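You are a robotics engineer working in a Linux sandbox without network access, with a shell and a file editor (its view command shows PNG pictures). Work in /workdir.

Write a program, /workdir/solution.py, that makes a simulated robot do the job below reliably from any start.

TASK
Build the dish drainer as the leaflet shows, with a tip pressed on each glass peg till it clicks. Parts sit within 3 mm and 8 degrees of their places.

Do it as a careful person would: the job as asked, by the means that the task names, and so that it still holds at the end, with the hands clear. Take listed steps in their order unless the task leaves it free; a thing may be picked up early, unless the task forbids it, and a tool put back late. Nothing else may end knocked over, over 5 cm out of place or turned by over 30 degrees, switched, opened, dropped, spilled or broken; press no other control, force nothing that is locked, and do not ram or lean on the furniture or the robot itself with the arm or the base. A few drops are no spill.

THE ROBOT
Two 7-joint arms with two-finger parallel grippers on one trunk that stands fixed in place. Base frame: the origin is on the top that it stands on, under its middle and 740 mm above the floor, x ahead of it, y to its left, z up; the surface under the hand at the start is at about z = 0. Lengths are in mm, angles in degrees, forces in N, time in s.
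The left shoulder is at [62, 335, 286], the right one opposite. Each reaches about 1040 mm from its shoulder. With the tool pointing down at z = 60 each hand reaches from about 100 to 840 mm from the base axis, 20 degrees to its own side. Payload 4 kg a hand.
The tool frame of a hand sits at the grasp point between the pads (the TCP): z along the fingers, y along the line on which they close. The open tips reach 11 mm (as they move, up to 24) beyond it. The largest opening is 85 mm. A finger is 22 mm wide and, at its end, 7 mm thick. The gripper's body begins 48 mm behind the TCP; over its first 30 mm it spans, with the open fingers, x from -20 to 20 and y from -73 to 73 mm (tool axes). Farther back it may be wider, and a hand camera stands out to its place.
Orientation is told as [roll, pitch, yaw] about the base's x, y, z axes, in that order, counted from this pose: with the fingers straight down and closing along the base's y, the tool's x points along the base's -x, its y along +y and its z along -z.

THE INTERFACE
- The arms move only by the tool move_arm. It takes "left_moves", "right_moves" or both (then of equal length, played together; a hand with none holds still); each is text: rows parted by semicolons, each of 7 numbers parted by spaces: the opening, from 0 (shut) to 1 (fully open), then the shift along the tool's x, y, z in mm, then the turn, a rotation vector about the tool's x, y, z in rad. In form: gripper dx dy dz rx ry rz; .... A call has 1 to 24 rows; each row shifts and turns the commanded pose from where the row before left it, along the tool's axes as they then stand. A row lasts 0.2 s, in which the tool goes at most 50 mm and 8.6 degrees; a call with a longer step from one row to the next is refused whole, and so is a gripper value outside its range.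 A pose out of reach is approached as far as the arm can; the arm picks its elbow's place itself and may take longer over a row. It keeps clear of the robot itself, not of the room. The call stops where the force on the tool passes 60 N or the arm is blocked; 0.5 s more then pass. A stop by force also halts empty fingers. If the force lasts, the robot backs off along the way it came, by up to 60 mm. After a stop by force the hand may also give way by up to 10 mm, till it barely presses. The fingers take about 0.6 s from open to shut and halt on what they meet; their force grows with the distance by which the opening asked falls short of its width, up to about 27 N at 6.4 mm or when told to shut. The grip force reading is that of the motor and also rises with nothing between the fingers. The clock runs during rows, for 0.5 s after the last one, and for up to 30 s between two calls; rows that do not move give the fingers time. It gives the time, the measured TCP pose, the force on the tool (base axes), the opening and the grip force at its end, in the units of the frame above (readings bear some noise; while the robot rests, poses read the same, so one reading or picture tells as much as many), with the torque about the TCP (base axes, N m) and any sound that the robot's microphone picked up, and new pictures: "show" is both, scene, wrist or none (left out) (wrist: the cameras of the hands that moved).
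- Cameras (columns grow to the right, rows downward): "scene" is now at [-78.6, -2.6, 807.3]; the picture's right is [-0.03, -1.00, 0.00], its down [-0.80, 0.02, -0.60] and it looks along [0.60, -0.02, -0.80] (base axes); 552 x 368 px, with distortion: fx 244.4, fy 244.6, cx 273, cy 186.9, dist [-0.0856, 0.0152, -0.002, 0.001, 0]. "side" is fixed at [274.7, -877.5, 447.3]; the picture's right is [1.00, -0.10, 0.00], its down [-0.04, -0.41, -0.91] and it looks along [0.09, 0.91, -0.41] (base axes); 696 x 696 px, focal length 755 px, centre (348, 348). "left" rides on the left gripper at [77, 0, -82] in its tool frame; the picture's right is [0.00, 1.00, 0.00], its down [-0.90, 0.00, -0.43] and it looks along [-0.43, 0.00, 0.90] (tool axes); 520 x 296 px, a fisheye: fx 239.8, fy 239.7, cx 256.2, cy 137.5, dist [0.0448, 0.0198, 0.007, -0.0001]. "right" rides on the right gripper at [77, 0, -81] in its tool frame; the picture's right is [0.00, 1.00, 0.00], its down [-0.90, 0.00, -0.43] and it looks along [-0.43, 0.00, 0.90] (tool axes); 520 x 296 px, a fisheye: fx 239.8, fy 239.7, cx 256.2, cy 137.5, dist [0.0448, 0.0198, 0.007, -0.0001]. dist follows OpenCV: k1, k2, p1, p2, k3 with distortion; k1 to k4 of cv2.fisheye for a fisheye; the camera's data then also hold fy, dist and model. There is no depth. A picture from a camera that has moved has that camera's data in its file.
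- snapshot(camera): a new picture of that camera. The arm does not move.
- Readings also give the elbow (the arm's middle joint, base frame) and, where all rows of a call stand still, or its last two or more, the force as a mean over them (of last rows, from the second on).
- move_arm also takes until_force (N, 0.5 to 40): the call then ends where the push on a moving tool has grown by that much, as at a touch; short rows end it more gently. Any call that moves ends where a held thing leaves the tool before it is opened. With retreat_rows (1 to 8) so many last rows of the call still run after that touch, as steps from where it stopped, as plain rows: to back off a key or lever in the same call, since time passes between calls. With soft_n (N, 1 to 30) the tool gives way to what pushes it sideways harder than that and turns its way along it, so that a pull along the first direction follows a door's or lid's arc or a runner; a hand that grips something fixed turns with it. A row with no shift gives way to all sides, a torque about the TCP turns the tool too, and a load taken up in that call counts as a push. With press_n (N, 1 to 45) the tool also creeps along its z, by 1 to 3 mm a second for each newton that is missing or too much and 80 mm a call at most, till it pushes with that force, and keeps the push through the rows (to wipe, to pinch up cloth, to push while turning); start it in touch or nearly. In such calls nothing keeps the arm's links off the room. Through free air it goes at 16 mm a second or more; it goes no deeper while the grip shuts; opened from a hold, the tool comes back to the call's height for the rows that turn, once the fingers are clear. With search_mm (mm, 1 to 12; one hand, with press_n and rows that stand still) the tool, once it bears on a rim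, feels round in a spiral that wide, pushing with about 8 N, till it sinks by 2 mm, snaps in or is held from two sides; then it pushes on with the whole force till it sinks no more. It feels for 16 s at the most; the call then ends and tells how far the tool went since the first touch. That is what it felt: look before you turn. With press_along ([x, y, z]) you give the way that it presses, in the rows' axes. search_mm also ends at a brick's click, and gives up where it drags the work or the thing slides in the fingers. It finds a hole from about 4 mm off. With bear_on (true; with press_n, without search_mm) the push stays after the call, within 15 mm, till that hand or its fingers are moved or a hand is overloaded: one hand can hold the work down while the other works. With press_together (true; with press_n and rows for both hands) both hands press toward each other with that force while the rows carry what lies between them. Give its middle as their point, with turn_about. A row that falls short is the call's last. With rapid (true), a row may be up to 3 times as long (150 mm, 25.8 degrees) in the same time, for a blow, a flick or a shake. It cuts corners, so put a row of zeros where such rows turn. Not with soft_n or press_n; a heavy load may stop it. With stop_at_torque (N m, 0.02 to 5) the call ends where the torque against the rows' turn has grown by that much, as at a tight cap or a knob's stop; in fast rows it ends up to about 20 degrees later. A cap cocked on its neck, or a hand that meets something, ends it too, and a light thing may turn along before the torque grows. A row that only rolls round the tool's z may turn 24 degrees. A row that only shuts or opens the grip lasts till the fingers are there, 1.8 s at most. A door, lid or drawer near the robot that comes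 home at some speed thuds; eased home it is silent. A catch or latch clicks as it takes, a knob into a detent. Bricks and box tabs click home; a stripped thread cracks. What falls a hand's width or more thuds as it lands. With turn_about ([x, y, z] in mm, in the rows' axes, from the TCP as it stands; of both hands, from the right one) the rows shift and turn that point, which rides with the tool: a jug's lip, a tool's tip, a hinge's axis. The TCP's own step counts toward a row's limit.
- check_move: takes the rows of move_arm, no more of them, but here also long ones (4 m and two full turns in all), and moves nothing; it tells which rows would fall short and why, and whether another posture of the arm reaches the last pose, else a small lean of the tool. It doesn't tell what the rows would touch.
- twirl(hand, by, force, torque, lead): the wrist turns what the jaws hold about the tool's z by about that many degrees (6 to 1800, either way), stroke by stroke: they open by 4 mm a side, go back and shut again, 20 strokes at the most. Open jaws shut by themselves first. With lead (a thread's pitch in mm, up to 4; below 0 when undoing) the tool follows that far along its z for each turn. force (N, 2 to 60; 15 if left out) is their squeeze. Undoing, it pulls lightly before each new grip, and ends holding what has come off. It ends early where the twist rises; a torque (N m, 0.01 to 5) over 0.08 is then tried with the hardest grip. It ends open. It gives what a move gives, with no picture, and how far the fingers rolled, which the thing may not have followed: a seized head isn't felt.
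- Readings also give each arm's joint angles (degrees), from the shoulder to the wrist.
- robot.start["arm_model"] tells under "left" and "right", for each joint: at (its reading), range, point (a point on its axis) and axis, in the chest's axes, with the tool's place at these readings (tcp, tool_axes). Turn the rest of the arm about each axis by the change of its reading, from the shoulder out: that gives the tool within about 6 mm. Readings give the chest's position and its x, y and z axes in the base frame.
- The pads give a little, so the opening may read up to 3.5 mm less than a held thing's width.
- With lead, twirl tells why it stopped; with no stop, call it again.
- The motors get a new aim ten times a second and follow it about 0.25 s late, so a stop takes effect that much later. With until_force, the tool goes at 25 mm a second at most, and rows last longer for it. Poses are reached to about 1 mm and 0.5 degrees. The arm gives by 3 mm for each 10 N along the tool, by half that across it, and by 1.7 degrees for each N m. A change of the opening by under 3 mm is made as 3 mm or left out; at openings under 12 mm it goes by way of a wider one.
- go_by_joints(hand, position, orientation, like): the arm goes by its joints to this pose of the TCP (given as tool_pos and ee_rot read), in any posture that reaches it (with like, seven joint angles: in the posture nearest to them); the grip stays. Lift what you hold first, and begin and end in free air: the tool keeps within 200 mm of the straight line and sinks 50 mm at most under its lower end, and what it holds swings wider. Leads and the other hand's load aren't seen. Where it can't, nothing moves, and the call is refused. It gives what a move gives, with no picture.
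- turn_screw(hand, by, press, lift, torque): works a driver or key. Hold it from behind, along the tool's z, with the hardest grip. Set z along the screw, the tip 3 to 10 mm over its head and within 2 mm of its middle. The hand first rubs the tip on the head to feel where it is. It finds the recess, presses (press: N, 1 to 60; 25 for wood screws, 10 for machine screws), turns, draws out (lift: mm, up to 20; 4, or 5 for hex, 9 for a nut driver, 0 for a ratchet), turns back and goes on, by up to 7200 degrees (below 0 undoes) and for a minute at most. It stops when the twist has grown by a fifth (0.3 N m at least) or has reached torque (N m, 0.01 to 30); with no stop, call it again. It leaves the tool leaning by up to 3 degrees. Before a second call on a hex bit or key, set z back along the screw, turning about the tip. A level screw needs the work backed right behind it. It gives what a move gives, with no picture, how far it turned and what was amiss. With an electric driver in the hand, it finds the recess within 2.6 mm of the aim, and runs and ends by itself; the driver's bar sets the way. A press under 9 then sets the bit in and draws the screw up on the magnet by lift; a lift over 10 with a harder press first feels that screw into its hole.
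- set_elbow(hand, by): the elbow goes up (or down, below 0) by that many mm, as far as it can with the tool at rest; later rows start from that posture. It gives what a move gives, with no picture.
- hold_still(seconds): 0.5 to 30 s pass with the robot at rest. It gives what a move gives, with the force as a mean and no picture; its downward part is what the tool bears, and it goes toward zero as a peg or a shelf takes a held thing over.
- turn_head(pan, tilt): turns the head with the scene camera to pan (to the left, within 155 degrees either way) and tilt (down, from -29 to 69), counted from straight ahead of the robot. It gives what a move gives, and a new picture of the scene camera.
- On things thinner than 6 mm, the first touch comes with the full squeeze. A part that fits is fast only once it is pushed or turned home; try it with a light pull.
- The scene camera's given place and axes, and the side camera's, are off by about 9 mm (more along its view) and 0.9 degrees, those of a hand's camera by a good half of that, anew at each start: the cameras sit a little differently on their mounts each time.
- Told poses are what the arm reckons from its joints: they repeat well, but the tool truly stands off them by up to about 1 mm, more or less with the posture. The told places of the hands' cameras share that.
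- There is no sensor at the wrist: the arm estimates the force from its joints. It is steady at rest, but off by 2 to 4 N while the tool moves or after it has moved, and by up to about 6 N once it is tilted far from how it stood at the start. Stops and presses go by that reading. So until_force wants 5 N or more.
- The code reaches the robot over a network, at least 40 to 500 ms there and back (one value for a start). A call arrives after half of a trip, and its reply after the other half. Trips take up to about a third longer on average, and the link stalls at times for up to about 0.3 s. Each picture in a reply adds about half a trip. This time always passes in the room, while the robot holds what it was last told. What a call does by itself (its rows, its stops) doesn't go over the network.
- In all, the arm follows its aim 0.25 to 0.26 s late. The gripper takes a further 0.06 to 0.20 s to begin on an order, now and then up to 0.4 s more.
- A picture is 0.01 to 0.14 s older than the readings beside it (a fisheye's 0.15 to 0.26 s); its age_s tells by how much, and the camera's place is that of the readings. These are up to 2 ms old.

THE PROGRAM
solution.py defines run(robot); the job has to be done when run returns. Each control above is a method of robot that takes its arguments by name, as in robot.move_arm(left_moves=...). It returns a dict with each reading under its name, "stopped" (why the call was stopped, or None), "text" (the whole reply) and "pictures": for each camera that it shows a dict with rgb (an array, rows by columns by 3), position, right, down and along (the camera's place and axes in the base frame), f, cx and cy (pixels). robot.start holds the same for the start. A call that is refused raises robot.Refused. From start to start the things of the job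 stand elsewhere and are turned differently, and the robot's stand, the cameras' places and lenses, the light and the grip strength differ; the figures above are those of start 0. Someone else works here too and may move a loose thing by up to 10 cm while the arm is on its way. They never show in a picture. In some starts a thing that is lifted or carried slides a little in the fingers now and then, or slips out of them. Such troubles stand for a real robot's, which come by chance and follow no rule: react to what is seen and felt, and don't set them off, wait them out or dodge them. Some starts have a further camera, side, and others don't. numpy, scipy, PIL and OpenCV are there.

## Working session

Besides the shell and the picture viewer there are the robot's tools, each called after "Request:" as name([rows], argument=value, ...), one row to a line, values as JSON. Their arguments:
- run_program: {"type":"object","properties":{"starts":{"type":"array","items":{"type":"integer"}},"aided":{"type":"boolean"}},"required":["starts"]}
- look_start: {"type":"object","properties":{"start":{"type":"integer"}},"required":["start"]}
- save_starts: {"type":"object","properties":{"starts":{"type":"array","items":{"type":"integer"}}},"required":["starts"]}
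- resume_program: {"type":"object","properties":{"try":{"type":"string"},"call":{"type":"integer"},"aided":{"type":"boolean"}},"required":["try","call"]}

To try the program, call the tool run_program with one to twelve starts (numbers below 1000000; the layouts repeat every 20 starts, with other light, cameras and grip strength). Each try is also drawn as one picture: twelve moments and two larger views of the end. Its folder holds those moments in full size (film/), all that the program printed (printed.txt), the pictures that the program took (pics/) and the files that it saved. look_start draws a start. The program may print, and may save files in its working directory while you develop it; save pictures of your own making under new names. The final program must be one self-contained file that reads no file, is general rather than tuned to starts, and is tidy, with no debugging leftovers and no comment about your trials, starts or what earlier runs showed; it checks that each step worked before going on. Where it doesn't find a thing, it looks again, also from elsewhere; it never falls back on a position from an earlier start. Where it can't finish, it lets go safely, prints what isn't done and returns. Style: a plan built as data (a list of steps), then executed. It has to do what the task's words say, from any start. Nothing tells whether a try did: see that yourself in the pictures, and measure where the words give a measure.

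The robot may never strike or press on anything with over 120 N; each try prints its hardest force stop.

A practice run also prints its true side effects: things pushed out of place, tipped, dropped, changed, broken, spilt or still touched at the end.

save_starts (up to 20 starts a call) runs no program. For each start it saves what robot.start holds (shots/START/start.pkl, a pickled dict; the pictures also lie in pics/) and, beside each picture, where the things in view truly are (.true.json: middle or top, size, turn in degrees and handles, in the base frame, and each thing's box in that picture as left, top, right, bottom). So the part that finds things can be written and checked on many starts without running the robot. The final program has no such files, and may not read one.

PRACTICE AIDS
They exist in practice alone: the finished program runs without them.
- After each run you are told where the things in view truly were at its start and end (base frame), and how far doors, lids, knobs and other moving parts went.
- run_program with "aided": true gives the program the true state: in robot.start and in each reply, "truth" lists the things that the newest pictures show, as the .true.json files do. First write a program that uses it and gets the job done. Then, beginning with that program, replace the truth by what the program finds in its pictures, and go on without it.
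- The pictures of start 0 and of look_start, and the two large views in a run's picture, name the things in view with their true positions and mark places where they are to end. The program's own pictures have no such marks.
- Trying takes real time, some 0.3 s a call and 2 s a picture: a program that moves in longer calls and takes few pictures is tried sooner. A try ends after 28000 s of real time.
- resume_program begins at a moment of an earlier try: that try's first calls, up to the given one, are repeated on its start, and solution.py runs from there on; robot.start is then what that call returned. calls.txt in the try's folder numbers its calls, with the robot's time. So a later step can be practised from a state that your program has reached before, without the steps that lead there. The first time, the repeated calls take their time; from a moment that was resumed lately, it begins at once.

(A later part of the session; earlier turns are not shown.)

```bash
cd /workdir && ls runs/024_start75; wc -l runs/024_start75/log.txt; cut -c1-190 runs/024_start75/log.txt | head -150
```

```text
calls.txt
film
film.png
log.txt
pics
printed.txt
replies.txt
solution.py
start.pkl
views
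128 runs/024_start75/log.txt
[44s c10 r60 p8] camera left True [-3.91  2.47 -0.24 -0.05  0.44 -0.03] kit [385.56 110.17   0.34  -0.03   0.01  -0.1 ] err [ 0. -0.  0.  0.  0.  0.]
[73s c20 r100 p10] camera right True [ 4.58  3.41 -6.23 -0.5  -0.11 -0.4 ] kit [385.56 110.17   0.34  -0.03   0.01  -0.1 ] err [-0.4   0.19 -0.13 -0.   -0.04 -0.04]
[73s c20 r104 p12]   view 0 (3.9s) +tip[281.4, -117.6, 21.6] tilt0 yaw0 d389 L0.11; +tip[195.7, 36.8, 10.5] tilt0 yaw-0 d372 L0.02; +tip[174.4, -13.3, 10.5] tilt0 yaw-0 d400 L0.02;
[73s c20 r109 p15]   view 3 (1.3s) +tip[160.2, -148.6, 10.6] tilt0 yaw0 d421 L0.08;
[87s c22 r137 p22]   view 8 (11.2s) +pot[380.5, -160.8, 49.3] tilt1 yaw-1 d249 L1.10; +tip[247.3, -304.6, 21.6] tilt0 yaw-0 d320 L0.25;
[102s c25 r153 p24]   view 9 (1.5s) +rail[314.8, 478.0, 22.2] tilt0 yaw8 d272 L0.15;
[106s c27 r162 p26]   view 10 (3.6s) -rail[315.1, 478.0, 22.3] tilt0 yaw9 d225 L0.15; +rail[315.1, 478.0, 22.2] tilt0 yaw9 d225 L0.41; +rail[193.1, 360.7, 19.3] tilt7 yaw-209 d285 L0.15;
[106s c27 r162 p26] search done; missing []
[106s c27 r162 p26] ===== pot
[110s c28 r168 p27] job 0.4s pot[380.5, -160.8, 49.3] tilt1 yaw-1 d249 L1.10 left g0 cost0.95 pick tilt1 cam-1 place tilt0 cam-0
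[120s c32 r189 p33]   view 11 (10.7s)
[135s c36 r211 p35]   taken w 56.1 load [ 0.2  0.   0.1  0.  -0.   0. ]
[137s c37 r214 p35]     mv 3 {} foot [  25.2 -160.5  102.2   -0.7   -0.2   -1.6] F [ 2.4 -2.1 -2.1] w 56.1
[141s c39 r219 p35]     mv 3 {} foot [-1.7 -1.2 27.  -0.4  0.3 -0.1] F [ 0.7  0.5 -0.5] w 56.1
[142s c40 r226 p38]   align 12 load [ 0.1  0.1 -0.4  0.4  0.2 -0.2] tool [-0.6 -0.4 -0.4] ok 0.79 TRUE[ 0.3 -0.1  1. ]
[147s c41 r232 p38]     mv 4 {'until_force': 7} foot [-0.4 -0.7 19.7  0.1  0.1  0.1] F [ 1.  -0.2  0.3] w 56.1
[148s c42 r237 p39]   align 13 load [ 0.  -0.  -0.1  0.1  0.1  0. ] tool [-0.2 -0.1 -0.2] ok 0.78 TRUE[-0.   0.6  0.2]
[150s c43 r241 p39]     mv 2 {} foot [ 1.8  2.5 23.1  6.  -3.8  0. ] F [ 2.2 -0.4 -2. ] w 56.1
[152s c44 r244 p39]     mv 5 {'until_force': 7} foot [ 3.1  2.  15.7  5.8 -4.3 -0.3] F [ 1.9 -0.1  0.8] w 56.1
[156s c45 r251 p39]     mv 13 {} foot [-0.9 -0.7 10.1  0.4 -0.1  0.3] F [ 2.1  0.1 -1.3] w 56.1
[157s c46 r257 p39]     mv 5 {'until_force': 7} foot [-0.9 -1.2  5.3 -0.1 -0.2 -0.2] F [ 1.8 -0.4 -1. ] w 56.1
[160s c47 r263 p39]     mv 8 {'until_force': 9} foot [-0.1 -0.2  1.  -0.  -0.3 -0.1] F [1.3 0.3 0.4] w 56.1 stopped in row 8 (left hand): F
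[161s c48 r266 p39]     mv 1 {} foot [-0.2 -0.4  1.1 -0.1 -0.2 -0.2] F [ 1.7 -0.1 -0.6] w 56.1
[165s c51 r278 p43]   misfit pot [14] [0.8 0.4] 0.88
[165s c51 r279 p43] ===== divider
[165s c51 r279 p43] job 0.1s divider[357.5, -234.7, 58.5] tilt0 yaw-0 d0 L1.00 left g0 cost0.57 pick tilt0 cam-0 place tilt0 cam-0
[177s c55 r291 p44]   view 15 (0.1s)
[185s c59 r302 p44]   taken w 36.1 load [-0.2  0.   0.   0.   0.1  0. ]
[187s c60 r306 p44] DROP [ 325. -160.   97.]
[193s c64 r314 p44] PRINT divider: dropped
[198s c67 r328 p48]   view 16 (4.9s) +divider[376.3, -159.9, 15.7] tilt87 yaw-0 d272 L0.29;
[198s c67 r328 p48]     truth divider[377, -160, 15]t87
[198s c67 r328 p48] search done; missing []
[198s c67 r328 p48] job 0.1s divider[376.3, -159.9, 15.7] tilt87 yaw-0 d272 L0.29 None
[198s c67 r329 p48] job 0.2s divider[345.6, 152.2, 27.2] tilt90 yaw90 dinf L0.00 None
[198s c67 r329 p48] job 0.1s divider[345.6, 152.2, 27.2] tilt90 yaw-90 dinf L0.00 None
[198s c67 r329 p49] job 0.6s divider[345.6, 152.2, 27.2] tilt90 yaw-0 dinf L0.00 left g47 cost2.98 pick tilt45 cam-0 place tilt45 cam0
[198s c67 r330 p50] job 0.8s divider[345.6, 152.2, 27.2] tilt90 yaw-180 dinf L0.00 right g29 cost3.26 pick tilt55 cam180 place tilt35 cam180
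[198s c67 r330 p50] job 0.1s divider[375.6, 152.2, 27.2] tilt90 yaw90 dinf L0.00 None
[198s c67 r330 p50] job 0.1s divider[375.6, 152.2, 27.2] tilt90 yaw-90 dinf L0.00 None
[198s c67 r331 p50] job 0.4s divider[375.6, 152.2, 27.2] tilt90 yaw-0 dinf L0.00 None
[198s c67 r332 p51] job 0.8s divider[375.6, 152.2, 27.2] tilt90 yaw-180 dinf L0.00 right g29 cost3.25 pick tilt55 cam180 place tilt35 cam180
[198s c67 r332 p52] job 0.4s divider[345.6, 122.2, 27.2] tilt90 yaw90 dinf L0.00 left g50 cost3.73 pick tilt45 cam-90 place tilt45 cam-180
[198s c67 r332 p52] job 0.1s divider[345.6, 122.2, 27.2] tilt90 yaw-90 dinf L0.00 None
[198s c67 r333 p52] job 0.6s divider[345.6, 122.2, 27.2] tilt90 yaw-0 dinf L0.00 left g47 cost2.97 pick tilt45 cam-0 place tilt45 cam0
[198s c67 r334 p53] job 0.8s divider[345.6, 122.2, 27.2] tilt90 yaw-180 dinf L0.00 right g47 cost3.51 pick tilt45 cam180 place tilt45 cam180
[198s c67 r334 p54] job 0.4s divider[376.3, -159.9, 15.7] tilt87 yaw-0 d272 L0.29 left g95 cost2.90 pick tilt3 cam-0 place tilt0 cam-0
[214s c71 r354 p57]   view 17 (3.8s) -tip[281.1, -117.4, 21.6] tilt0 yaw0 d216 L0.11; +tip[281.1, -117.4, 21.6] tilt0 yaw0 d216 L0.30;
[227s c75 r372 p58]   taken w 48.8 load [ 0.   0.   0.2  0.  -0.1  0. ]
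[227s c75 r372 p58]   SET_DOWN [339. 122.  47.]
[234s c79 r382 p58]   align 18 load [-0.4  0.5  3.4 -0.2 -2.7  0.2] tool [ 1.2 -0.3 -0.3] ok 0.92 TRUE[ 1.6  0.  -3.4]
[239s c80 r387 p58]     ! move_arm stopped in row 17 (left hand): the force on the tool changed by as much as was asked; the commanded pose now lies on the row's line, as far along as the to
[250s c88 r401 p60]   view 19 (1.8s)
[250s c88 r401 p60]     truth divider[347, 121, 25]t87
[260s c92 r412 p61]   view 20 (1.2s)
[270s c96 r424 p62]   view 21 (0.4s)
[270s c96 r424 p63] job 0.7s divider[347.6, 122.2, 27.1] tilt90 yaw-180 d190 L0.00 left g50 cost3.06 pick tilt45 cam180 place tilt45 cam-180
[280s c100 r437 p63]     ! move_arm the left forearm leant on something, up to 22 N stops so far: 1 stopped in row 3 (left hand): the arm was blocked (forearm on something outside); the comm
[280s c100 r437 p63] PRINT divider: the left arm was stopped: stopped in row 3 (left hand): the arm was blocked (forearm on something outside); the commanded pose is now the measured one
[280s c100 r437 p63] job 0.1s divider[347.6, 122.2, 27.1] tilt90 yaw-180 d190 L0.00 None
[280s c100 r437 p63] PRINT divider: no hand gets at a pot divider
[298s c107 r456 p65]   view 22 (1.4s)
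[309s c111 r468 p66]   view 23 (1.3s)
[318s c115 r482 p71]   view 24 (4.0s)
[318s c115 r483 p71] job 0.7s divider[346.1, 119.4, 27.1] tilt90 yaw-178 d193 L0.00 left g47 cost3.53 pick tilt45 cam2 place tilt45 cam0
[339s c121 r500 p71]     ! move_arm the left forearm leant on something, up to 20 N stops so far: 2 stopped in row 3 (left hand): the arm was blocked (forearm on something outside); the comm
[339s c121 r500 p71] PRINT divider: the left arm was stopped: stopped in row 3 (left hand): the arm was blocked (forearm on something outside); the commanded pose is now the measured one
[339s c121 r501 p72] job 0.1s divider[346.1, 119.4, 27.1] tilt90 yaw-178 d193 L0.00 None
[339s c121 r501 p72] job 0.3s divider[345.6, 152.2, 27.2] tilt90 yaw90 dinf L0.00 None
[339s c121 r501 p72] job 0.1s divider[345.6, 152.2, 27.2] tilt90 yaw-90 dinf L0.00 None
[339s c121 r501 p72] job 0.1s divider[345.6, 152.2, 27.2] tilt90 yaw-0 dinf L0.00 None
[339s c121 r501 p72] job 0.1s divider[345.6, 152.2, 27.2] tilt90 yaw-180 dinf L0.00 None
[339s c121 r501 p72] job 0.1s divider[375.6, 152.2, 27.2] tilt90 yaw90 dinf L0.00 None
[339s c121 r501 p72] job 0.1s divider[375.6, 152.2, 27.2] tilt90 yaw-90 dinf L0.00 None
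[339s c121 r502 p73] job 0.5s divider[375.6, 152.2, 27.2] tilt90 yaw-0 dinf L0.00 None
[339s c121 r502 p73] job 0.1s divider[375.6, 152.2, 27.2] tilt90 yaw-180 dinf L0.00 None
[339s c121 r502 p73] job 0.1s divider[345.7, 182.2, 27.2] tilt90 yaw90 dinf L0.00 None
[339s c121 r502 p73] job 0.1s divider[345.7, 182.2, 27.2] tilt90 yaw-90 dinf L0.00 None
[339s c121 r503 p74] job 0.6s divider[345.7, 182.2, 27.2] tilt90 yaw-0 dinf L0.00 left g47 cost2.72 pick tilt45 cam-0 place tilt45 cam0
[339s c121 r504 p75] job 0.9s divider[345.7, 182.2, 27.2] tilt90 yaw-180 dinf L0.00 right g29 cost3.24 pick tilt55 cam180 place tilt35 cam180
[339s c121 r504 p75] job 0.3s divider[375.6, 122.2, 27.2] tilt90 yaw90 dinf L0.00 None
[339s c121 r504 p75] job 0.1s divider[375.6, 122.2, 27.2] tilt90 yaw-90 dinf L0.00 None
[339s c121 r505 p76] job 0.5s divider[375.6, 122.2, 27.2] tilt90 yaw-0 dinf L0.00 None
[339s c121 r505 p76] job 0.1s divider[375.6, 122.2, 27.2] tilt90 yaw-180 dinf L0.00 None
[339s c121 r505 p76] job 0.1s divider[375.7, 182.2, 27.2] tilt90 yaw90 dinf L0.00 None
[339s c121 r505 p76] job 0.1s divider[375.7, 182.2, 27.2] tilt90 yaw-90 dinf L0.00 None
[339s c121 r506 p77] job 0.5s divider[375.7, 182.2, 27.2] tilt90 yaw-0 dinf L0.00 None
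[339s c121 r507 p77] job 0.9s divider[375.7, 182.2, 27.2] tilt90 yaw-180 dinf L0.00 right g29 cost3.23 pick tilt55 cam180 place tilt35 cam180
[339s c121 r507 p78] job 0.1s divider[405.6, 152.1, 27.2] tilt90 yaw90 dinf L0.00 None
[339s c121 r507 p78] job 0.1s divider[405.6, 152.1, 27.2] tilt90 yaw-90 dinf L0.00 None
[339s c121 r507 p78] job 0.4s divider[405.6, 122.1, 27.2] tilt90 yaw90 dinf L0.00 None
[339s c121 r507 p78] job 0.1s divider[405.6, 122.1, 27.2] tilt90 yaw-90 dinf L0.00 None
[339s c121 r507 p78] job 0.1s divider[405.7, 182.1, 27.1] tilt90 yaw90 dinf L0.00 None
[339s c121 r508 p78] job 0.1s divider[405.7, 182.1, 27.1] tilt90 yaw-90 dinf L0.00 None
[339s c121 r508 p79] job 0.1s divider[165.6, 152.5, 6.2] tilt90 yaw90 dinf L0.00 None
[339s c121 r508 p79] job 0.5s divider[165.6, 152.5, 6.2] tilt90 yaw-90 dinf L0.00 left g50 cost3.84 pick tilt45 cam90 place tilt45 cam-180
[339s c121 r509 p79] job 0.2s divider[165.6, 122.5, 6.2] tilt90 yaw90 dinf L0.00 None
[339s c121 r509 p80] job 0.7s divider[165.6, 122.5, 6.2] tilt90 yaw-90 dinf L0.00 left g47 cost2.95 pick tilt45 cam-90 place tilt45 cam0
[339s c121 r510 p80] job 0.4s divider[165.7, 182.5, 6.2] tilt90 yaw90 dinf L0.00 None
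[339s c121 r511 p81] job 1.6s divider[165.7, 182.5, 6.2] tilt90 yaw-90 dinf L0.00 left g50 cost3.72 pick tilt45 cam90 place tilt45 cam-180
[339s c121 r512 p82] job 1.1s divider[346.1, 119.4, 27.1] tilt90 yaw-178 d193 L0.00 left g89 cost2.12 pick tilt35 cam2 place tilt35 cam-0
[355s c125 r532 p85]   view 25 (3.5s)
[366s c129 r546 p86]   taken w 36.1 load [ 0.3  0.  -0.2  0.  -0.1  0. ]
[366s c129 r546 p86]   SET_DOWN [391. 182.  49.]
[372s c133 r556 p86]   align 26 load [-1.4 -0.   1.1  0.   2.1  0.1] tool [-0.3 -0.5  0.3] ok 0.74 TRUE[ 0.9  0.9 -1.4]
[377s c134 r563 p86]     ! move_arm stops so far: 2 stopped in row 15 (left hand): the force on the tool changed by as much as was asked; the commanded pose now lies on the row's line, as fa
[390s c142 r580 p88]   view 27 (1.0s)
[390s c142 r580 p88]     truth divider[347, 182, 25]t87
[399s c146 r593 p89]   view 28 (1.4s)
[411s c150 r608 p90]   view 29 (0.4s)
[411s c150 r608 p91] job 0.5s divider[345.8, 181.6, 27.4] tilt90 yaw-179 d190 L0.00 left g47 cost2.91 pick tilt45 cam1 place tilt45 cam0
[422s c155 r623 p91]   view 30 (0.3s)
[422s c155 r623 p91] PRINT divider: things are not as they were last seen round the pot divider
[422s c155 r624 p92] job 0.5s divider[352.9, 183.9, 27.5] tilt88 yaw-179 d197 L0.00 None
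[422s c155 r624 p92] PRINT divider: no hand gets at a pot divider
[432s c160 r638 p93]   view 31 (1.3s)
[442s c164 r654 p94]   FORGET divider[349.8, 184.7, 27.4] tilt90 yaw-179 d191 L0.00
[442s c164 r655 p95]   view 32 (0.9s) -divider[349.8, 184.7, 27.4] tilt90 yaw-179 d191 L0.00;
[483s c177 r718 p104]   view 38 (1.0s) +divider[532.3, 200.5, 24.5] tilt90 yaw-36 d273 L-0.08;
[483s c177 r718 p104] search done; missing []
[492s c180 r732 p104]   FORGET divider[532.3, 200.5, 24.5] tilt90 yaw-36 d273 L-0.08
[492s c180 r732 p104]   view 39 (0.4s) -divider[532.3, 200.5, 24.5] tilt90 yaw-36 d273 L-0.08;
[497s c183 r742 p106]   view 40 (1.4s) +divider[530.9, 272.1, 24.4] tilt90 yaw-85 d293 L0.14;
[497s c183 r742 p106] search done; missing []
[506s c187 r753 p106]   FORGET divider[530.9, 272.1, 24.4] tilt90 yaw-85 d293 L0.14
[506s c187 r754 p107]   view 41 (0.7s) -divider[530.9, 272.1, 24.4] tilt90 yaw-85 d293 L0.14;
[564s c206 r832 p116] search done; missing ['pot divider']
[564s c206 r832 p116] PRINT RESULT False
```

```bash
cd /workdir && sed -n '96,102p;118,123p' runs/024_start75/calls.txt | cut -c1-420; grep -n "blocked" runs/024_start75/replies.txt | cut -c1-900; cat src/d_arm.py
```

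```text
96 269.8 s move_arm
97 272.6 s move_arm
98 273.9 s move_arm
99 278.1 s go_by_joints
100 279.8 s move_arm
101 281.6 s move_arm
102 286.3 s go_by_joints
118 331.6 s go_by_joints
119 334.4 s go_by_joints
120 337.1 s go_by_joints
121 338.7 s move_arm
122 350.6 s move_arm
123 352.3 s go_by_joints
2255:stopped in row 3 (left hand): the arm was blocked (forearm on something outside); the commanded pose is now the measured one
2737:stopped in row 3 (left hand): the arm was blocked (forearm on something outside); the commanded pose is now the measured one
# ---------------------------------------------------------------- the arms

HAND_DOWN = pose(axes=np.diag([-1.0, 1, -1]))
STILL, MOST_ROWS = np.zeros((2, 6)), 24
ENDLESS = np.array([True, False, True, False, True, False, True])


class Kinematics:
    """One arm's joints (radians), for choosing postures and foreseeing joint moves."""

    def __init__(self, told, chest):
        self.points = carry(chest, told["point"])
        self.axes = unit(np.array(told["axis"]) @ chest[:3, :3].T)
        self.zero = np.radians(told["at"])
        self.limits = np.radians(told["range"])
        x, _, z = np.array(told["tool_axes"], float)
        self.tool = chest @ pose(told["tcp"], axes_along(z, x))
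        self.foot = self.points[0] * (1, 1, 0)
        self.sense = np.sign(self.axes[0, 2])

    def forward(self, joints):
        """For each posture: the joints' points and axes, and the tool's pose."""
        n = len(joints)
        turns = Rotation.from_rotvec(((joints - self.zero)[..., None] * self.axes).reshape(-1, 3))
        turns = turns.as_matrix().reshape(n, 7, 3, 3)
        R, p = np.tile(np.eye(3), (n, 1, 1)), np.zeros((n, 3))
        points, axes = np.empty((n, 7, 3)), np.empty((n, 7, 3))
        for k in range(7):
            points[:, k], axes[:, k] = R @ self.points[k] + p, R @ self.axes[k]
            R = R @ turns[:, k]
            p = points[:, k] - R @ self.points[k]
        tools = np.tile(np.eye(4), (n, 1, 1))
        tools[:, :3, :3], tools[:, :3, 3] = R @ self.tool[:3, :3], R @ self.tool[:3, 3] + p
        return points, axes, tools

    def strain(self, joints):
        """How awkward each posture is, and the slope of that."""
        half = (self.limits[:, 1] - self.limits[:, 0]) / 2
        used = ((joints - self.limits.mean(1)) / half).clip(-1.05, 1.05)
        sideways = np.array([0, 0, 0.25, 0, 0.04, 0, 0.02])
        bent_back = 0.4 * (1 - joints[:, 5] / 0.4).clip(0, 1)
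        return (used ** 10 + sideways * joints ** 2).sum(1) + bent_back, 10 * used ** 9 / half + 2 * sideways * joints

    def solve(self, targets, seeds, ease=0.0, rounds=24):
        """The postures near the seeds that reach the targets, and which of them do so inside the limits."""
        joints = np.array(seeds, float)
        for k in range(rounds):
            points, axes, tools = self.forward(joints)
            miss = np.hstack([(targets[:, :3, 3] - tools[:, :3, 3]) / 400,
                              Rotation.from_matrix(targets[:, :3, :3] @ tools[:, :3, :3].swapaxes(1, 2)).as_rotvec()])
            J = np.concatenate([np.cross(axes, tools[:, None, :3, 3] - points) / 400, axes], 2).swapaxes(1, 2)
            wish = (-ease * self.strain(joints)[1]).clip(-0.3, 0.3) * (k < rounds - 5)
            rest = miss[..., None] - J @ wish[..., None]
            step = wish + (J.swapaxes(1, 2) @ np.linalg.solve(J @ J.swapaxes(1, 2) + 0.002 * np.eye(6), rest))[..., 0]
            joints += step / np.maximum(1, abs(step).max(1, keepdims=True) / 0.5)
            if ease:
                joints = np.where(ENDLESS, (joints + np.pi) % (2 * np.pi) - np.pi, joints)
        margin = np.radians([10, 6, 10, 4, 10, 5, 10])
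        inside = ((joints > self.limits[:, 0] + margin) & (joints < self.limits[:, 1] - margin)).all(1)
        return joints, inside & (np.linalg.norm(miss, axis=1) < 0.004) & (joints[:, 3] > np.radians(18))

    def seeds(self, target):
        wrist = carry(target, (0, 0, -310)) - self.foot
        bearing = self.sense * np.arctan2(wrist[1], wrist[0])
        return [[bearing + 0.6 * elbow, 0.5, elbow, 1.6, -0.4 * elbow, 1.1, roll]
                for elbow in (-0.9, 0, 0.9) for roll in (-1.6, 1.6)]

    def link_balls(self, points):
        """The upper arm and the forearm as balls."""
        along = np.vstack([np.linspace(points[1], points[3], 8)[2:], np.linspace(points[3], points[5], 7)[1:]])
        return balls_round(along, 56)

    def column(self):
        return Model.of([rod(self.foot, self.foot + 170 * Z, 47, UNKNOWN),
                         rod(self.foot + 170 * Z, self.foot + 335 * Z, 60, UNKNOWN)])


def twists_between(start, end, step):
    """A straight move as rows of at most this length."""
    distance, angle = gap_between(start, end)
    count = int(max(distance / step, angle / 7) + 1)
    spin = twist_of(inverse(start) @ end)[3:] / count
    axes = [start[:3, :3] @ cv2.Rodrigues(k * spin)[0] for k in range(count)]
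    return [np.r_[(end - start)[:3, 3] @ R / count, spin] for R in axes]


class Setback(Exception):
    """An action did not go as planned."""


class Slipped(Setback):
    """The thing in hand has left the fingers."""


class Arm:
    """One arm's readings and plain moves. Poses are true ones: told ones, set right by what the camera saw."""

    def __init__(self, rig, name):
        self.rig, self.name = rig, name
        start = rig.reading
        chest = pose(start["chest position"], Rotation.from_matrix(np.transpose(start["chest axes"])).as_matrix())
        self.kin = Kinematics(start["arm_model"][name], chest)
        self.asked = min(self.opening, FULL_OPENING)
        self.error, self.steady = np.eye(4), self.told
        self.mount = None
        self.load, self.job, self.held_width, self.clicked = None, None, None, False

    def read(self, what):
        return self.rig.reading[f"{self.name}_{what}"]

    @property
    def told(self):
        turned = Rotation.from_euler("xyz", self.read("ee_rot"), degrees=True).as_matrix()
        return pose(self.read("tool_pos"), turned) @ HAND_DOWN

    @property
    def T(self):
        return self.error @ self.told

    @property
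    def aim(self):
        """The tool's pose without the jitter of its joints; moves are counted from here."""
        return self.error @ self.steady

    @property
    def joints(self):
        return np.radians(self.read("joint angles"))

    @property
    def opening(self):
        return self.read("gripper_width")

    @property
    def push(self):
        """The upward force on the tool."""
        return self.read("contact_force")[2]

    def play(self, twists, **options):
        """One call of rows, each a shift and a turn of the tool. Returns why it was stopped, if it was."""
        rows = "; ".join(" ".join(f"{value:.5f}" for value in (self.asked / FULL_OPENING, *twist)) for twist in twists)
        self.rig.call("move_arm", **{f"{self.name}_moves": rows}, **options)
        heard = self.rig.reading["text"].partition("heard:")[2].partition("\n")[0]
        self.clicked |= "snap" in heard or "click" in heard
        due = self.steady
        for twist in twists:
            due = due @ from_twist(twist)
        self.steady = self.told
        if np.any(twists):
            jitter = (self.steady - due)[:3, 3]
            self.steady[:3, 3] -= 0.7 * jitter * (abs(jitter) < 1.2)
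        else:
            self.steady[:3, 3] = due[:3, 3]
        return self.rig.reading["stopped"]

    def glide(self, *poses, step=40.0, **options):
        """Straight through the poses. Returns why the move was stopped, if it was."""
        legs = zip((self.aim, *poses), poses, np.broadcast_to(step, len(poses)))
        twists = [twist for leg in legs for twist in twists_between(*leg)]
        for end in range(len(twists), 0, -MOST_ROWS)[::-1]:
            stopped = self.play(twists[max(end - MOST_ROWS, 0):end], **options)
            if stopped:
                return stopped
        return None

    def grip(self, opening):
        self.asked = float(np.clip(opening, 0, FULL_OPENING))
        self.play(STILL)

    def check_load(self):
        left = "left the tool" in (self.rig.reading.get("stopped") or "")
        if self.load and (left or self.opening < max(self.held_width - 2.5, self.held_width / 2)):
            raise Slipped(f"the {self.load.kind.name} slipped out of the {self.name} hand")

    def swing(self, joints, T):
        """By the joints to this pose, in this posture."""
        told = inverse(self.error) @ T @ HAND_DOWN
        self.rig.call("go_by_joints", hand=self.name, position=told[:3, 3].tolist(), like=np.degrees(joints).tolist(),
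                      orientation=Rotation.from_matrix(told[:3, :3]).as_euler("xyz", degrees=True).tolist())
        self.steady = self.told
        return self.rig.reading["stopped"]

    def look(self):
        """A view from the hand's camera; its chain is the tool's frame and the camera's mount."""
        self.play(STILL, show="wrist")
        pictures = self.rig.reading["pictures"]
        picture = pictures.get(self.name) or self.rig.robot.snapshot(camera=self.name)["pictures"][self.name]
        if self.mount is None:
            self.mount = Frame(inverse(self.told) @ camera_pose(picture), (4, 4, 8), 0.6)
        tool = Frame(self.T, 0.4, 0.08)
        robot = [Body(finger_model(self.opening), [tool]), Body(hand_mask(self.opening), [tool]),
                 Body(Model.joined([self.kin.column(), self.rig.other(self).solids()]), [])]
        if self.load:
            robot.append(Body(self.load.kind.model, [tool] + self.load.chain))
        return View(picture, [tool, self.mount], robot)

    def adopt(self, view):
        """Takes over where the newest view shows the tool to be."""
        self.error = view.chain[0].T @ inverse(self.told)

    def balls(self):
        points, _, _ = self.kin.forward(self.joints[None])
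        return np.vstack([self.kin.link_balls(points[0]), balls_at(self.T, np.vstack(hand_balls(self.opening)))])

    def solids(self):
        return Model.joined([as_solids(self.balls()), self.kin.column()])


def camera_pose(picture):
    return pose(picture["position"], axes_along(picture["along"], picture["right"]))


class Rig:
    """The robot and its newest readings."""

    def __init__(self, robot):
        self.robot, self.reading = robot, robot.start
        self.arms = [Arm(self, "left"), Arm(self, "right")]

    def call(self, control, **arguments):
        try:
            self.reading = getattr(self.robot, control)(**arguments)
        except self.robot.Refused as refusal:
            raise Setback(f"{control} was refused: {refusal}") from None

    def other(self, arm):
        return self.arms[arm is self.arms[0]]

    def head_view(self, pan, tilt):
        self.call("turn_head", pan=pan, tilt=tilt)
        picture = self.reading["pictures"]["scene"]
        return View(picture, [Frame(camera_pose(picture), 12, 1.5)], [Body(arm.solids(), []) for arm in self.arms])
```

```bash
cd /workdir && cat src/b_models.py src/b_parts.py src/b_plan.py; cat dev.py
```

```text
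# ---------------------------------------------------------------- the kit, the room and the hands

CREAM, MAT, SLATE, WOOD = (222, 220, 208), (116, 119, 131), (72, 72, 78), (178, 140, 96)
TEAL, DEEP_TEAL, BAMBOO, STEEL = (42, 138, 134), (22, 78, 78), (205, 155, 80), (150, 145, 140)
HOLE, SHADE, BLACK, RED = (45, 38, 30), (95, 94, 86), (32, 31, 30), (170, 50, 45)
UNKNOWN = (np.nan,) * 3

# The kit's frame lies on the table under the tray's middle, x toward the leaflet.
MAT_TOP, TRAY_FLOOR, SOCKET_TOP, PIN_TOP, FENCE_TOP = 11.0, 21.0, 42.0, 35.0, 34.4
BOARD_X, BOARD_Y, TRAY_X, TRAY_Y = (-174, 118), (-418, 418), 108, 156
SOCKETS = [(78, 64 * k) for k in (2, 1, 0, -1, -2)]
RAIL_XS, RAIL_Y, PIN_SPAN = (20, -80), 42, 96
POT_XY = (-30, -112)
HOOP_HOLES = [31 * (k - 2.5) for k in range(6)]
PEG_STANDS = [(77.5, -200 - 47 * k) for k in range(5)]
HOOP_STANDS = [(29.5, 212 + 34 * k) for k in range(6)]
DIVIDER_STAND = (-27.5, -345)

UNFENCED_TRAY = Model.of(
    [box((-TRAY_X, TRAY_X), (-TRAY_Y, TRAY_Y), (MAT_TOP, TRAY_FLOOR), CREAM)]
    + fence(0, 0, TRAY_X, TRAY_Y, 3.7, (TRAY_FLOOR, 28.3), CREAM)
    + [post(x, y, (TRAY_FLOOR, SOCKET_TOP), 10.7, CREAM) for x, y in SOCKETS]
    + [mouth((x, y, SOCKET_TOP), Z, 6.1, SHADE) for x, y in SOCKETS]
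    + [post(x, RAIL_Y + s * PIN_SPAN, (TRAY_FLOOR, PIN_TOP), 3.7, CREAM) for x in RAIL_XS for s in (-1, 1)])
TRAY = Model.joined([UNFENCED_TRAY, Model.of(fence(*POT_XY, 48.85, 31.85, 3.2, (TRAY_FLOOR, FENCE_TOP), CREAM))])
BOARD = Model.of(
    [box(BOARD_X, BOARD_Y, (0, MAT_TOP - 1), WOOD),
     box(np.add(BOARD_X, (2, -2)), np.add(BOARD_Y, (2, -2)), (MAT_TOP - 1, MAT_TOP), MAT)]
    + [post(x, y, (MAT_TOP, 29), 12.6, SLATE) for x, y in PEG_STANDS]
    + [box((x - 9, x + 9), (194, 402), (MAT_TOP, 31), SLATE) for x in (-20.5, 79.5)]
    + [box(DIVIDER_STAND[0] + s * np.array([2.4, 12]), DIVIDER_STAND[1] + np.array([-25.6, 25.6]), (MAT_TOP, 31), SLATE)
       for s in (-1, 1)])
KIT = Model.joined([TRAY, BOARD])
TABLE_X, TABLE_Y = (-430, 360), (-720, 720)
TABLE = Model.of([box(TABLE_X, TABLE_Y, (-40, 0), WOOD)])
ROOM = Model.joined([
    Model.of([box((365, 600), (-1500, 1500), (-40, 1500), UNKNOWN),
              box((-1500, 600), (725, 900), (-40, 1500), UNKNOWN),
              box((-50, 600), (-1500, -740), (-40, 700), UNKNOWN),
              box((325, 400), (-218, 218), (0, 245), UNKNOWN), box((200, 330), (-218, 218), (0, 55), UNKNOWN)]),
    Model.of([box((0, 318), (-218, 218), (-12, 0), UNKNOWN)]).at(shift(149) @ turn(Y, -54))])
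TRUNK = Model.of([post(0, 0, (0, 85), 50, UNKNOWN), box((-90, 72), (-28, 28), (60, 114), UNKNOWN),
                  rod((0, 0, 100), (-130, 0, 700), 25, UNKNOWN), ball((-110, 0, 790), (70, 70, 70), UNKNOWN)])

FULL_OPENING = 85.0


def finger_end(opening):
    """How far the fingers reach beyond the TCP at this opening."""
    return 24.0 - 57.15 + np.sqrt(57.15 ** 2 - (opening / 2 - 5.3) ** 2)


def finger_model(opening):
    """The two pads as the hand's camera sees them."""
    end, y = finger_end(opening), opening / 2
    return Model.of([box((-10.8, 8.7), (s * y, s * (y + 7.6)), (end - 37, end), BLACK) for s in (-1, 1)])


def hand_mask(opening):
    """What else of the hand hides things from a camera."""
    end, y = finger_end(opening), opening / 2
    return Model.of([box((-21, 21), (-62, 62), (-140, -52), UNKNOWN)]
                    + [box((-8, 8), (s * (y + 7), s * (y + 16)), (end - 45, end - 7), UNKNOWN) for s in (-1, 1)]
                    + [box((-21, 21), (s * max(y - 6, 4), s * (y + 42)), (-60, end - 39), UNKNOWN) for s in (-1, 1)])


def hand_balls(opening):
    """The hand as rows of x, y, z, radius in the tool's frame: the fingers, and the rest."""
    end, y = finger_end(opening), opening / 2
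    finger = ([(x, y + 3.6, end - z, 3.6) for x in (-7.4, 0, 7.4) for z in (3.6, 10, 18, 26, 34)]
              + [(x, y + out, end, 0) for x in (-11, 11) for out in (0, 7.2)]
              + [(0, y + 7, end - 11, 5), (0, y + 8, end - 19, 6), (0, y + 9, end - 28, 6.5)])
    link = ([(x, y + 13, end - 47, 11) for x in (-7, 7)]
            + [(0, y + 22, end - 52, 12), (0, 21 + 0.6 * y, -58, 19), (0, 36 + 0.5 * y, -62, 16),
               (0, 49 + 0.12 * y, -66 - 0.5 * y, 14), (0, 30, -92, 20)])
    body = ([(0, 0, -68, 20), (0, 0, -105, 40), (0, 0, -140, 41), (0, 0, -180, 42), (0, 0, -220, 44), (0, 0, -260, 46),
             (88, 0, -94, 21), (60, 0, -108, 12), (-48, 0, -100, 19), (-48, 0, -124, 19)]
            + [(56, side, -164, 24) for side in (-28, 0, 28)])
    mirror = (1, -1, 1, 1)
    return np.vstack([finger, np.multiply(finger, mirror)]), np.vstack([link, np.multiply(link, mirror), body])


# ---------------------------------------------------------------- the parts, each upright with its foot at z = 0

HOOP_BAR = 92
SLEEVE = Model.of([rod((-31.5, 0, 0), (31.5, 0, 0), 6, TEAL)])
HOOP_WIRE = [(50, 0, 0), (50, 0, 80), (46.5, 0, 88.5), (38, 0, HOOP_BAR), (31.5, 0, HOOP_BAR)]
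HOOP_SIDE = Model.of([rod(start, end, 2.3, STEEL) for start, end in zip(HOOP_WIRE, HOOP_WIRE[1:])])
PEG_MODEL = Model.of([post(0, 0, (0, 88.4), 5.85, BAMBOO), post(0, 0, (88.4, 97.6), 3.9, BAMBOO)])
TIP_MODEL = Model.of([post(0, 0, (0, 15), 8.4, TEAL), ball((0, 0, 15), (8.39, 8.39, 5.3), TEAL),
                      mouth((0, 0, 0), -Z, 4.2, (8, 25, 25))])
RAIL_MODEL = Model.of([box((-12.1, 12.1), (-106, 106), (0, 22), BAMBOO)]
                      + [mouth((0, y, 22), Z, 2.45, HOLE) for y in HOOP_HOLES]
                      + [mouth((0, s * PIN_SPAN, z), n, 3.9, HOLE) for s in (-1, 1) for z, n in ((22, Z), (0, -Z))])
HOOP_MODEL = Model.joined([SLEEVE.at(shift(z=HOOP_BAR)), HOOP_SIDE, HOOP_SIDE.at(turn(Z, 180))])
POT_MODEL = Model.of(fence(0, 0, 45, 28, 2.5, (0, 77.6), TEAL, 6)
                     + fence(0, 0, 42.5, 25.5, 0.2, (4, 77.4), DEEP_TEAL, 3.5)
                     + [box((-42.5, 42.5), (-25.5, 25.5), zs, colour)
                        for zs, colour in (((0, 1), TEAL), ((1, 4), np.multiply(DEEP_TEAL, 0.7)))]
                     + [box((s * 2.65, s * 4.75), (t * 25.5, t * 21.1), zs, colour) for s in (-1, 1) for t in (-1, 1)
                        for zs, colour in (((4, 75.9), DEEP_TEAL), ((75.9, 76), TEAL))])
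DIVIDER_MODEL = Model.of([box((-5.85, 5.85), (-17.6, 17.6), (76, 94), CREAM),
                          box((-1.85, 1.85), (-24.2, 24.2), (0, 76), CREAM)])
# ---------------------------------------------------------------- how each part can lie and be held

# T: the tool in the part's frame; play: degrees by which the part may stand askew about the tool's x.
Grasp = namedtuple("Grasp", "T width opening cost play")
STEEP = (0, 15, -15, 30, -30, 45, -45)
SLANTED = (45, -45, 55, -55)
CROSSWISE = (90, -90, 70, -70, 110, -110)
OVERTURNED = (135, -135)


def pinches(point, closing, width, spare, pasts, tilts=STEEP, sides=(0,), approach=-Z, cost=0.0, play=0.4):
    """Grasps with this point between the pads, the fingers' ends so far past it and their middle beside it."""
    grasps = []
    for tilt, past, side in itertools.product(tilts, pasts, sides):
        z = carry(turn(closing, tilt), approach)
        T = pose(point, np.column_stack([np.cross(closing, z), closing, z])) @ shift(side, 0, past - finger_end(width))
        price = cost + 0.02 * min(abs(tilt), 60) + 0.02 * abs(side) + 0.5 * (1 - (past + 1) / (max(pasts) + 1))
        grasps.append(Grasp(T, width, min(width + spare, FULL_OPENING), price, play))
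    return grasps


def thinned(points, cell):
    return points[np.unique(np.round(points / cell), axis=0, return_index=True)[1]]


def edge_points(model):
    return thinned(np.vstack([model.outline(1e4 * eye, 5e-4)[0] for eye in (*np.eye(3), *-np.eye(3))]), 1.5)


class Kind:
    """A sort of part. Its rests are the ways it can lie, the handiest first; it may be set down in the first few."""

    def __init__(self, name, count, model, colour, turns, rests, handy, grasps):
        self.name, self.count, self.model, self.colour = name, count, model, colour
        self.symmetries = [turn(Z, 360 * k / turns) for k in range(turns)]
        self.round = turns > 2
        self.hull, self.tinted = edge_points(model), edge_points(model.only((model.colour == colour).all(1)))
        self.middle = (self.hull.min(0) + self.hull.max(0)) / 2
        self.foot = self.hull[self.hull[:, 2] < 1]
        self.size = np.linalg.norm(np.ptp(self.hull, axis=0))
        self.skin = balls_round(thinned(self.hull, 14), 3)
        self.rests = [rest @ shift(*-self.middle) for rest in rests]
        self.handy = self.rests[:handy]
        self.grasps = [grasp for grasp in sorted(grasps, key=lambda grasp: grasp.cost)
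                       if ball_gap(balls_at(grasp.T, hand_balls(grasp.width)[1]), model) > 0]

    def nearest(self, T, like):
        """Of the poses that look the same as this one, the nearest to another."""
        if self.round:
            return pose(T[:3, 3], axes_along(T[:3, 2], like[:3, 0]))
        return min((T @ symmetry for symmetry in self.symmetries), key=lambda S: gap_between(S, like)[1])


UPRIGHT, UPSIDE_DOWN = np.eye(4), turn(Y, 180)

PEG = Kind("glass peg", 5, PEG_MODEL, BAMBOO, 12, [UPRIGHT, turn(Y, 90)], 2,
           pinches((0, 0, 70), Y, 11.7, 16, (28, 20, 12), tilts=(0, 15, -15, 30, -30))
           + pinches((0, 0, 65), Y, 11.7, 16, (3,), tilts=SLANTED, sides=(-8, 8))
           + pinches((0, 0, 50), Y, 11.7, 16, (3,), tilts=CROSSWISE[:2]))
TIP = Kind("peg tip", 5, TIP_MODEL, TEAL, 12, [UPRIGHT, turn(Y, 90), UPSIDE_DOWN], 3,
           pinches((0, 0, 8), Y, 16.8, 14, (5.5, 3, 1), tilts=(0, 15, -15, 30, -30))
           + pinches((0, 0, 12.5), Y, 16.8, 14, (2, 0.5), tilts=SLANTED, sides=(-2.9, 2.9))
           + pinches((0, 0, 5), Y, 16.8, 14, (2,), tilts=OVERTURNED, sides=(-4.5, 4.5))
           + pinches((0, 0, 8), Y, 16.8, 14, (4,), tilts=CROSSWISE + (180, 160, -160))
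           + pinches((0, 0, 9), Y, 16.8, 7, (3,), tilts=STEEP[:5] + (90, -90, 180), sides=(0, -5, 5), cost=0.8)
           + pinches((0, 0, 12.5), Y, 16.8, 7, (1.5,), tilts=SLANTED[:2], sides=(-2.9, 2.9), cost=0.8)
           + [grasp for closing in (Z, -Z)
              for grasp in pinches((0, 0, 10.1), closing, 20.3, 8, (5,), (0,), (0, -5, 5), approach=X, cost=2.2)])
RAIL = Kind("bamboo rail", 2, RAIL_MODEL, BAMBOO, 2, [UPRIGHT, turn(X, 90), turn(Y, 90), UPSIDE_DOWN], 2,
            [grasp for y in (-15, 15, 45, -45, 75, -75)
             for grasp in pinches((0, y, 12), X, 24.2, 10, (7, 3, 0), cost=0.01 * abs(y + 15))]
            + [grasp for closing, approach, width in ((X, Z, 24.2), (Z, X, 22), (-Z, X, 22)) for y in (-55, 55)
               for grasp in pinches((0, y, 11), closing, width, 14, (2,), SLANTED, approach=approach, cost=1)])
# A hoop that lies flat is taken by a leg, best with the camera on the side of its feet (tilts below zero).
HOOP = Kind("plate hoop", 6, HOOP_MODEL, TEAL, 2, [turn(X, 90), UPRIGHT], 1,
            pinches((0, 0, HOOP_BAR), Y, 12, 8, (8, 5), tilts=(0, -15, -30), play=2.5)
            + pinches((0, 0, HOOP_BAR), Y, 12, 8, (8,), tilts=(15, 30), cost=1, play=2.5)
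            + [grasp for x, z, tilt in itertools.product((-50, 50), (68, 45), SLANTED) for grasp in
               pinches((x, 0, z), X, 4.6, 14, (1,), (tilt,), (-9, 9, -4, 4),
                       cost=2 - z / 68 + 1.5 * (tilt > 0), play=2)]
            + [grasp for x, z in itertools.product((-50, 50), (45, 68, 22)) for grasp in
               pinches((x, 0, z), X, 4.6, 14, (1,), CROSSWISE, cost=1.5, play=2)]
            + [grasp for lean in (20, -20, 45, -45, 70, -70, 90, -90, 110, -110) for grasp in
               pinches((0, 0, HOOP_BAR), carry(turn(X, lean), Y), 12, 10, (4,), (0, 20, -20),
                       approach=carry(turn(X, lean), -Z), cost=1, play=2.5)])
POT = Kind("cutlery pot", 1, POT_MODEL, TEAL, 2, [UPRIGHT, turn(X, 90), turn(Y, 90), UPSIDE_DOWN], 3,
           pinches((0, 0, 64), Y, 56, 16, (12, 5), tilts=STEEP + OVERTURNED)
           + [grasp for s in (-1, 1) for grasp in pinches((s * 43.75, 0, 70), X, 2.5, 16, (8, 4), cost=1.2)])
DIVIDER = Kind("pot divider", 1, DIVIDER_MODEL, CREAM, 2, [turn(Y, 90), turn(X, 90), UPRIGHT], 2,
               pinches((0, 0, 86), Y, 35.2, 12, (6, 3, 1), tilts=STEEP + SLANTED[2:], sides=(0, -8, 8))
               + pinches((0, 0, 88.5), Y, 35.2, 12, (1,), tilts=SLANTED + (35, -35), sides=(-5.5, 5.5))
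               + pinches((0, 0, 86), X, 11.7, 14, (7, 4), tilts=STEEP + SLANTED[2:], cost=2)
               + pinches((0, 0, 40), Y, 48.4, 12, (1,), tilts=CROSSWISE[:2], cost=1)
               + pinches((0, 0, 40), X, 3.7, 14, (5,), tilts=CROSSWISE[:2], cost=2))
KINDS = [PEG, TIP, RAIL, HOOP, POT, DIVIDER]
# ---------------------------------------------------------------- the plan, in the leaflet's order

# place: the part's pose in the kit's frame; depth: how far it goes in; hosts: the steps whose parts take it.
Slot = namedtuple("Slot", "name kind place depth hosts clicks", defaults=((), False))

SEATED, STAND_DEPTH = 2.5, 19
STANDS = {PEG: PEG_STANDS, HOOP: HOOP_STANDS, DIVIDER: [DIVIDER_STAND]}
PLAN = (
    [Slot(f"peg {k + 1}", PEG, shift(x, y, TRAY_FLOOR), 21) for k, (x, y) in enumerate(SOCKETS)]
    + [Slot(f"tip {k + 1}", TIP, shift(x, y, TRAY_FLOOR + 88.4), 9.2, (f"peg {k + 1}",), clicks=True)
       for k, (x, y) in enumerate(SOCKETS)]
    + [Slot(f"rail {k + 1}", RAIL, shift(x, RAIL_Y, TRAY_FLOOR), 14) for k, x in enumerate(RAIL_XS)]
    + [Slot(f"hoop {k + 1}", HOOP, shift(np.mean(RAIL_XS), RAIL_Y + y, TRAY_FLOOR), 22, ("rail 1", "rail 2"))
       for k, y in enumerate(HOOP_HOLES)]
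    + [Slot("pot", POT, shift(*POT_XY, TRAY_FLOOR), 13.4),
       Slot("divider", DIVIDER, shift(*POT_XY, TRAY_FLOOR + 4), 73.7, ("pot",))])
import pickle,sys,glob,time,json
for f in sorted(glob.glob('/workdir/src/[a-y]_*.py')): exec(compile(open(f).read(),f,'exec'))
np.set_printoptions(suppress=True,linewidth=200,precision=2)
def six(T): v=twist_of(T); return np.r_[v[:3],np.degrees(v[3:])].round(2)
def draw(groups,s=2,flip=True):
    v=groups[0].view; im=cv2.resize(v.rgb[:,:,::-1],None,fx=s,fy=s,interpolation=cv2.INTER_CUBIC)
    for e in groups:
        if e.view is not v: continue
        for p,ok in zip(v.pixels(e.points()),e.confirmed()):
            x,y=((p+.5)*s-.5).round().astype(int); im[max(y,0):y+2,max(x,0):x+2]=(0,255,0) if ok else (0,0,255)
    return np.ascontiguousarray(im[::-1,::-1]) if flip and v.fisheye else im
def montage(ims,cols,name='v/m.png'):
    H=max(i.shape[0] for i in ims);W=max(i.shape[1] for i in ims)
    ims=[np.pad(i,((0,H-i.shape[0]),(0,W-i.shape[1]),(0,0))) for i in ims]
    while len(ims)%cols: ims.append(ims[0]*0)
    cv2.imwrite(name,np.vstack([np.hstack(ims[i:i+cols]) for i in range(0,len(ims),cols)]))
def byview(groups):
    d={}
    for e in groups: d.setdefault(id(e.view),[]).append(e)
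    return list(d.values())
class FR:
    class Refused(Exception): pass
def fake(s):
    r=FR(); r.start=pickle.load(open(f'shots/{s}/start.pkl','rb')); return Rig(r)
def truth(s):
    return list({(t['name'],tuple(t['centre'])):t for f in glob.glob(f'shots/{s}/pics/*.true.json') for t in json.load(open(f))['things']}.values())
def paint(view,bodies,s=2,flip=True):
    im=cv2.resize(view.rgb[:,:,::-1],None,fx=s,fy=s,interpolation=cv2.INTER_CUBIC); eye=view.T[:3,3]
    for b in bodies:
        m=b.model.at(chained(b.chain)); P=m.outline(eye,.6/s/view.focal[0]*2)[0]
        P=P[m.cast(eye,unit(P-eye))[0]>np.linalg.norm(P-eye,axis=1)-.5]; px=view.pixels(P); px=((px[view.inside(px,0)]+.5)*s-.5).round().astype(int)
        im[px[:,1],px[:,0]]=(255,0,255)
    return np.ascontiguousarray(im[::-1,::-1]) if flip and view.fisheye else im
def desc(p):
    T=p.T; return f"{p.kind.name.split()[-1]}{p.middle.round(1).tolist()} tilt{np.degrees(np.arccos(T[2,2].clip(-1,1))):.0f} yaw{np.degrees(np.arctan2(T[1,1],T[0,1]))-90:.0f} d{p.seen_from:.0f} L{p.lead:.2f}"
KN={k.name:k for k in KINDS}
class Run:
    """replays the saved views of a run"""
    def __init__(s,run):
        s.run=run if '/' in run else 'runs/'+run; r=FR(); r.start=pickle.load(open(s.run+'/start.pkl','rb')); s.rig=Rig(r); s.scene=Scene(s.rig); s.truth=r.start.get('truth')
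        s.n=len(glob.glob(s.run+'/views/*.pkl')); s.mover=Mover(s.rig,s.scene); s.lookout=Lookout(s.rig,s.scene,s.mover)
        s.rig.call=lambda *a,**k:None
    def raw(s,i): return pickle.load(open(f'{s.run}/views/{i}.pkl','rb'))
    def part(s,p):
        ch=[]
        for T,E,sp in p['chain']: f=Frame(E); f.T=T; f.spread=sp; ch.append(f)
        q=Part(KN[p['kind']],ch,p['seen'],p['standing']); q.slot=p['slot'] and next(x for x in PLAN if x.name==p['slot']); q.home=p.get('home',True); q.lead=p.get('lead',q.lead); q.inspected=p.get('inspected',False); q.fast=p.get('fast',True); return q
    def view(s,i,state=True):
        d=s.raw(i); s.rig.reading=dict(d['reading'],pictures={d['cam']:d['pic']}); arm=[a for a in s.rig.arms if a.name==d['cam']][0]; s.arm=arm; s.d=d
        if state:
            for a in s.rig.arms: a.error=d['error'][a.name]; a.load=None
            arm.mount=Frame(d['mount']); s.scene.kit=Frame(d['kit']); s.scene.parts=[s.part(p) for p in d['parts']]; s.scene.clutter=d['clutter']
            arm.load=s.part(d['load']) if d['load'] else None; arm.job=d['grasp'] and Job(None,Grasp(*d['grasp']),None,None,0); arm.held_width=d.get('held') or arm.opening
        v=arm.look(); v.number=i; return v
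    def calibrated(s):
        try: kit,mounts,errors=pickle.load(open(s.run+'/cal.pkl','rb'))
        except FileNotFoundError:
            s.scene.kit=Frame(s.raw(0)['kit'])
            for k,arm in enumerate(s.rig.arms):
                vs=[s.view(i,False) for i in range(4*k,4*k+4)]; assert s.lookout.fit_camera(arm,vs,k==0)
            kit,mounts,errors=s.scene.kit.T,[a.mount.T for a in s.rig.arms],[a.error for a in s.rig.arms]; pickle.dump((kit,mounts,errors),open(s.run+'/cal.pkl','wb'))
        s.scene.kit=Frame(kit); s.scene.parts=s.scene.stocked()
        for a,m,e in zip(s.rig.arms,mounts,errors): a.mount=Frame(m); a.error=e
        return s
def tdesc(T): return ' '.join(f"{t['name'].split()[-1]}{[int(x) for x in t['centre']]}y{t['yaw']:.0f}t{t['tilt']}" for t in T if t['name'] not in('plate hoop','glass peg','pot divider'))
def around(v,im,point,s,r=(80,60)):
    x,y=((v.size-1-v.pixels(point))*s).astype(int); rx,ry=r[0]*s,r[1]*s; im=np.pad(im,((ry,ry),(rx,rx),(0,0))); x=np.clip(x,0,v.size[0]*s); y=np.clip(y,0,v.size[1]*s); return im[y:y+2*ry,x:x+2*rx]
def near(R,kind,p): return min((q for q in R.scene.parts if q.kind is kind),key=lambda q:np.linalg.norm(q.middle-p))
def reading_at(R,n):
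    txt=open(R.run+'/replies.txt').read().split(f'--- {n} ')[1].split('\n--- ')[0]; rd=dict(R.rig.reading)
    for l in txt.split('\n'):
        k,_,x=l.partition(': ')
        if k in rd and k!='text':
            try: rd[k]=eval(x)
            except Exception: pass
    R.rig.reading=rd
    for a in R.rig.arms: a.steady=a.told
    return txt.split('\n')[0]
def tc(T): return f"{T[:3,3].round().tolist()} tilt{np.degrees(np.arccos(-T[2,2].clip(-1,1))):.0f} cam{np.degrees(np.arctan2(T[1,0],T[0,0])):.0f}"
```

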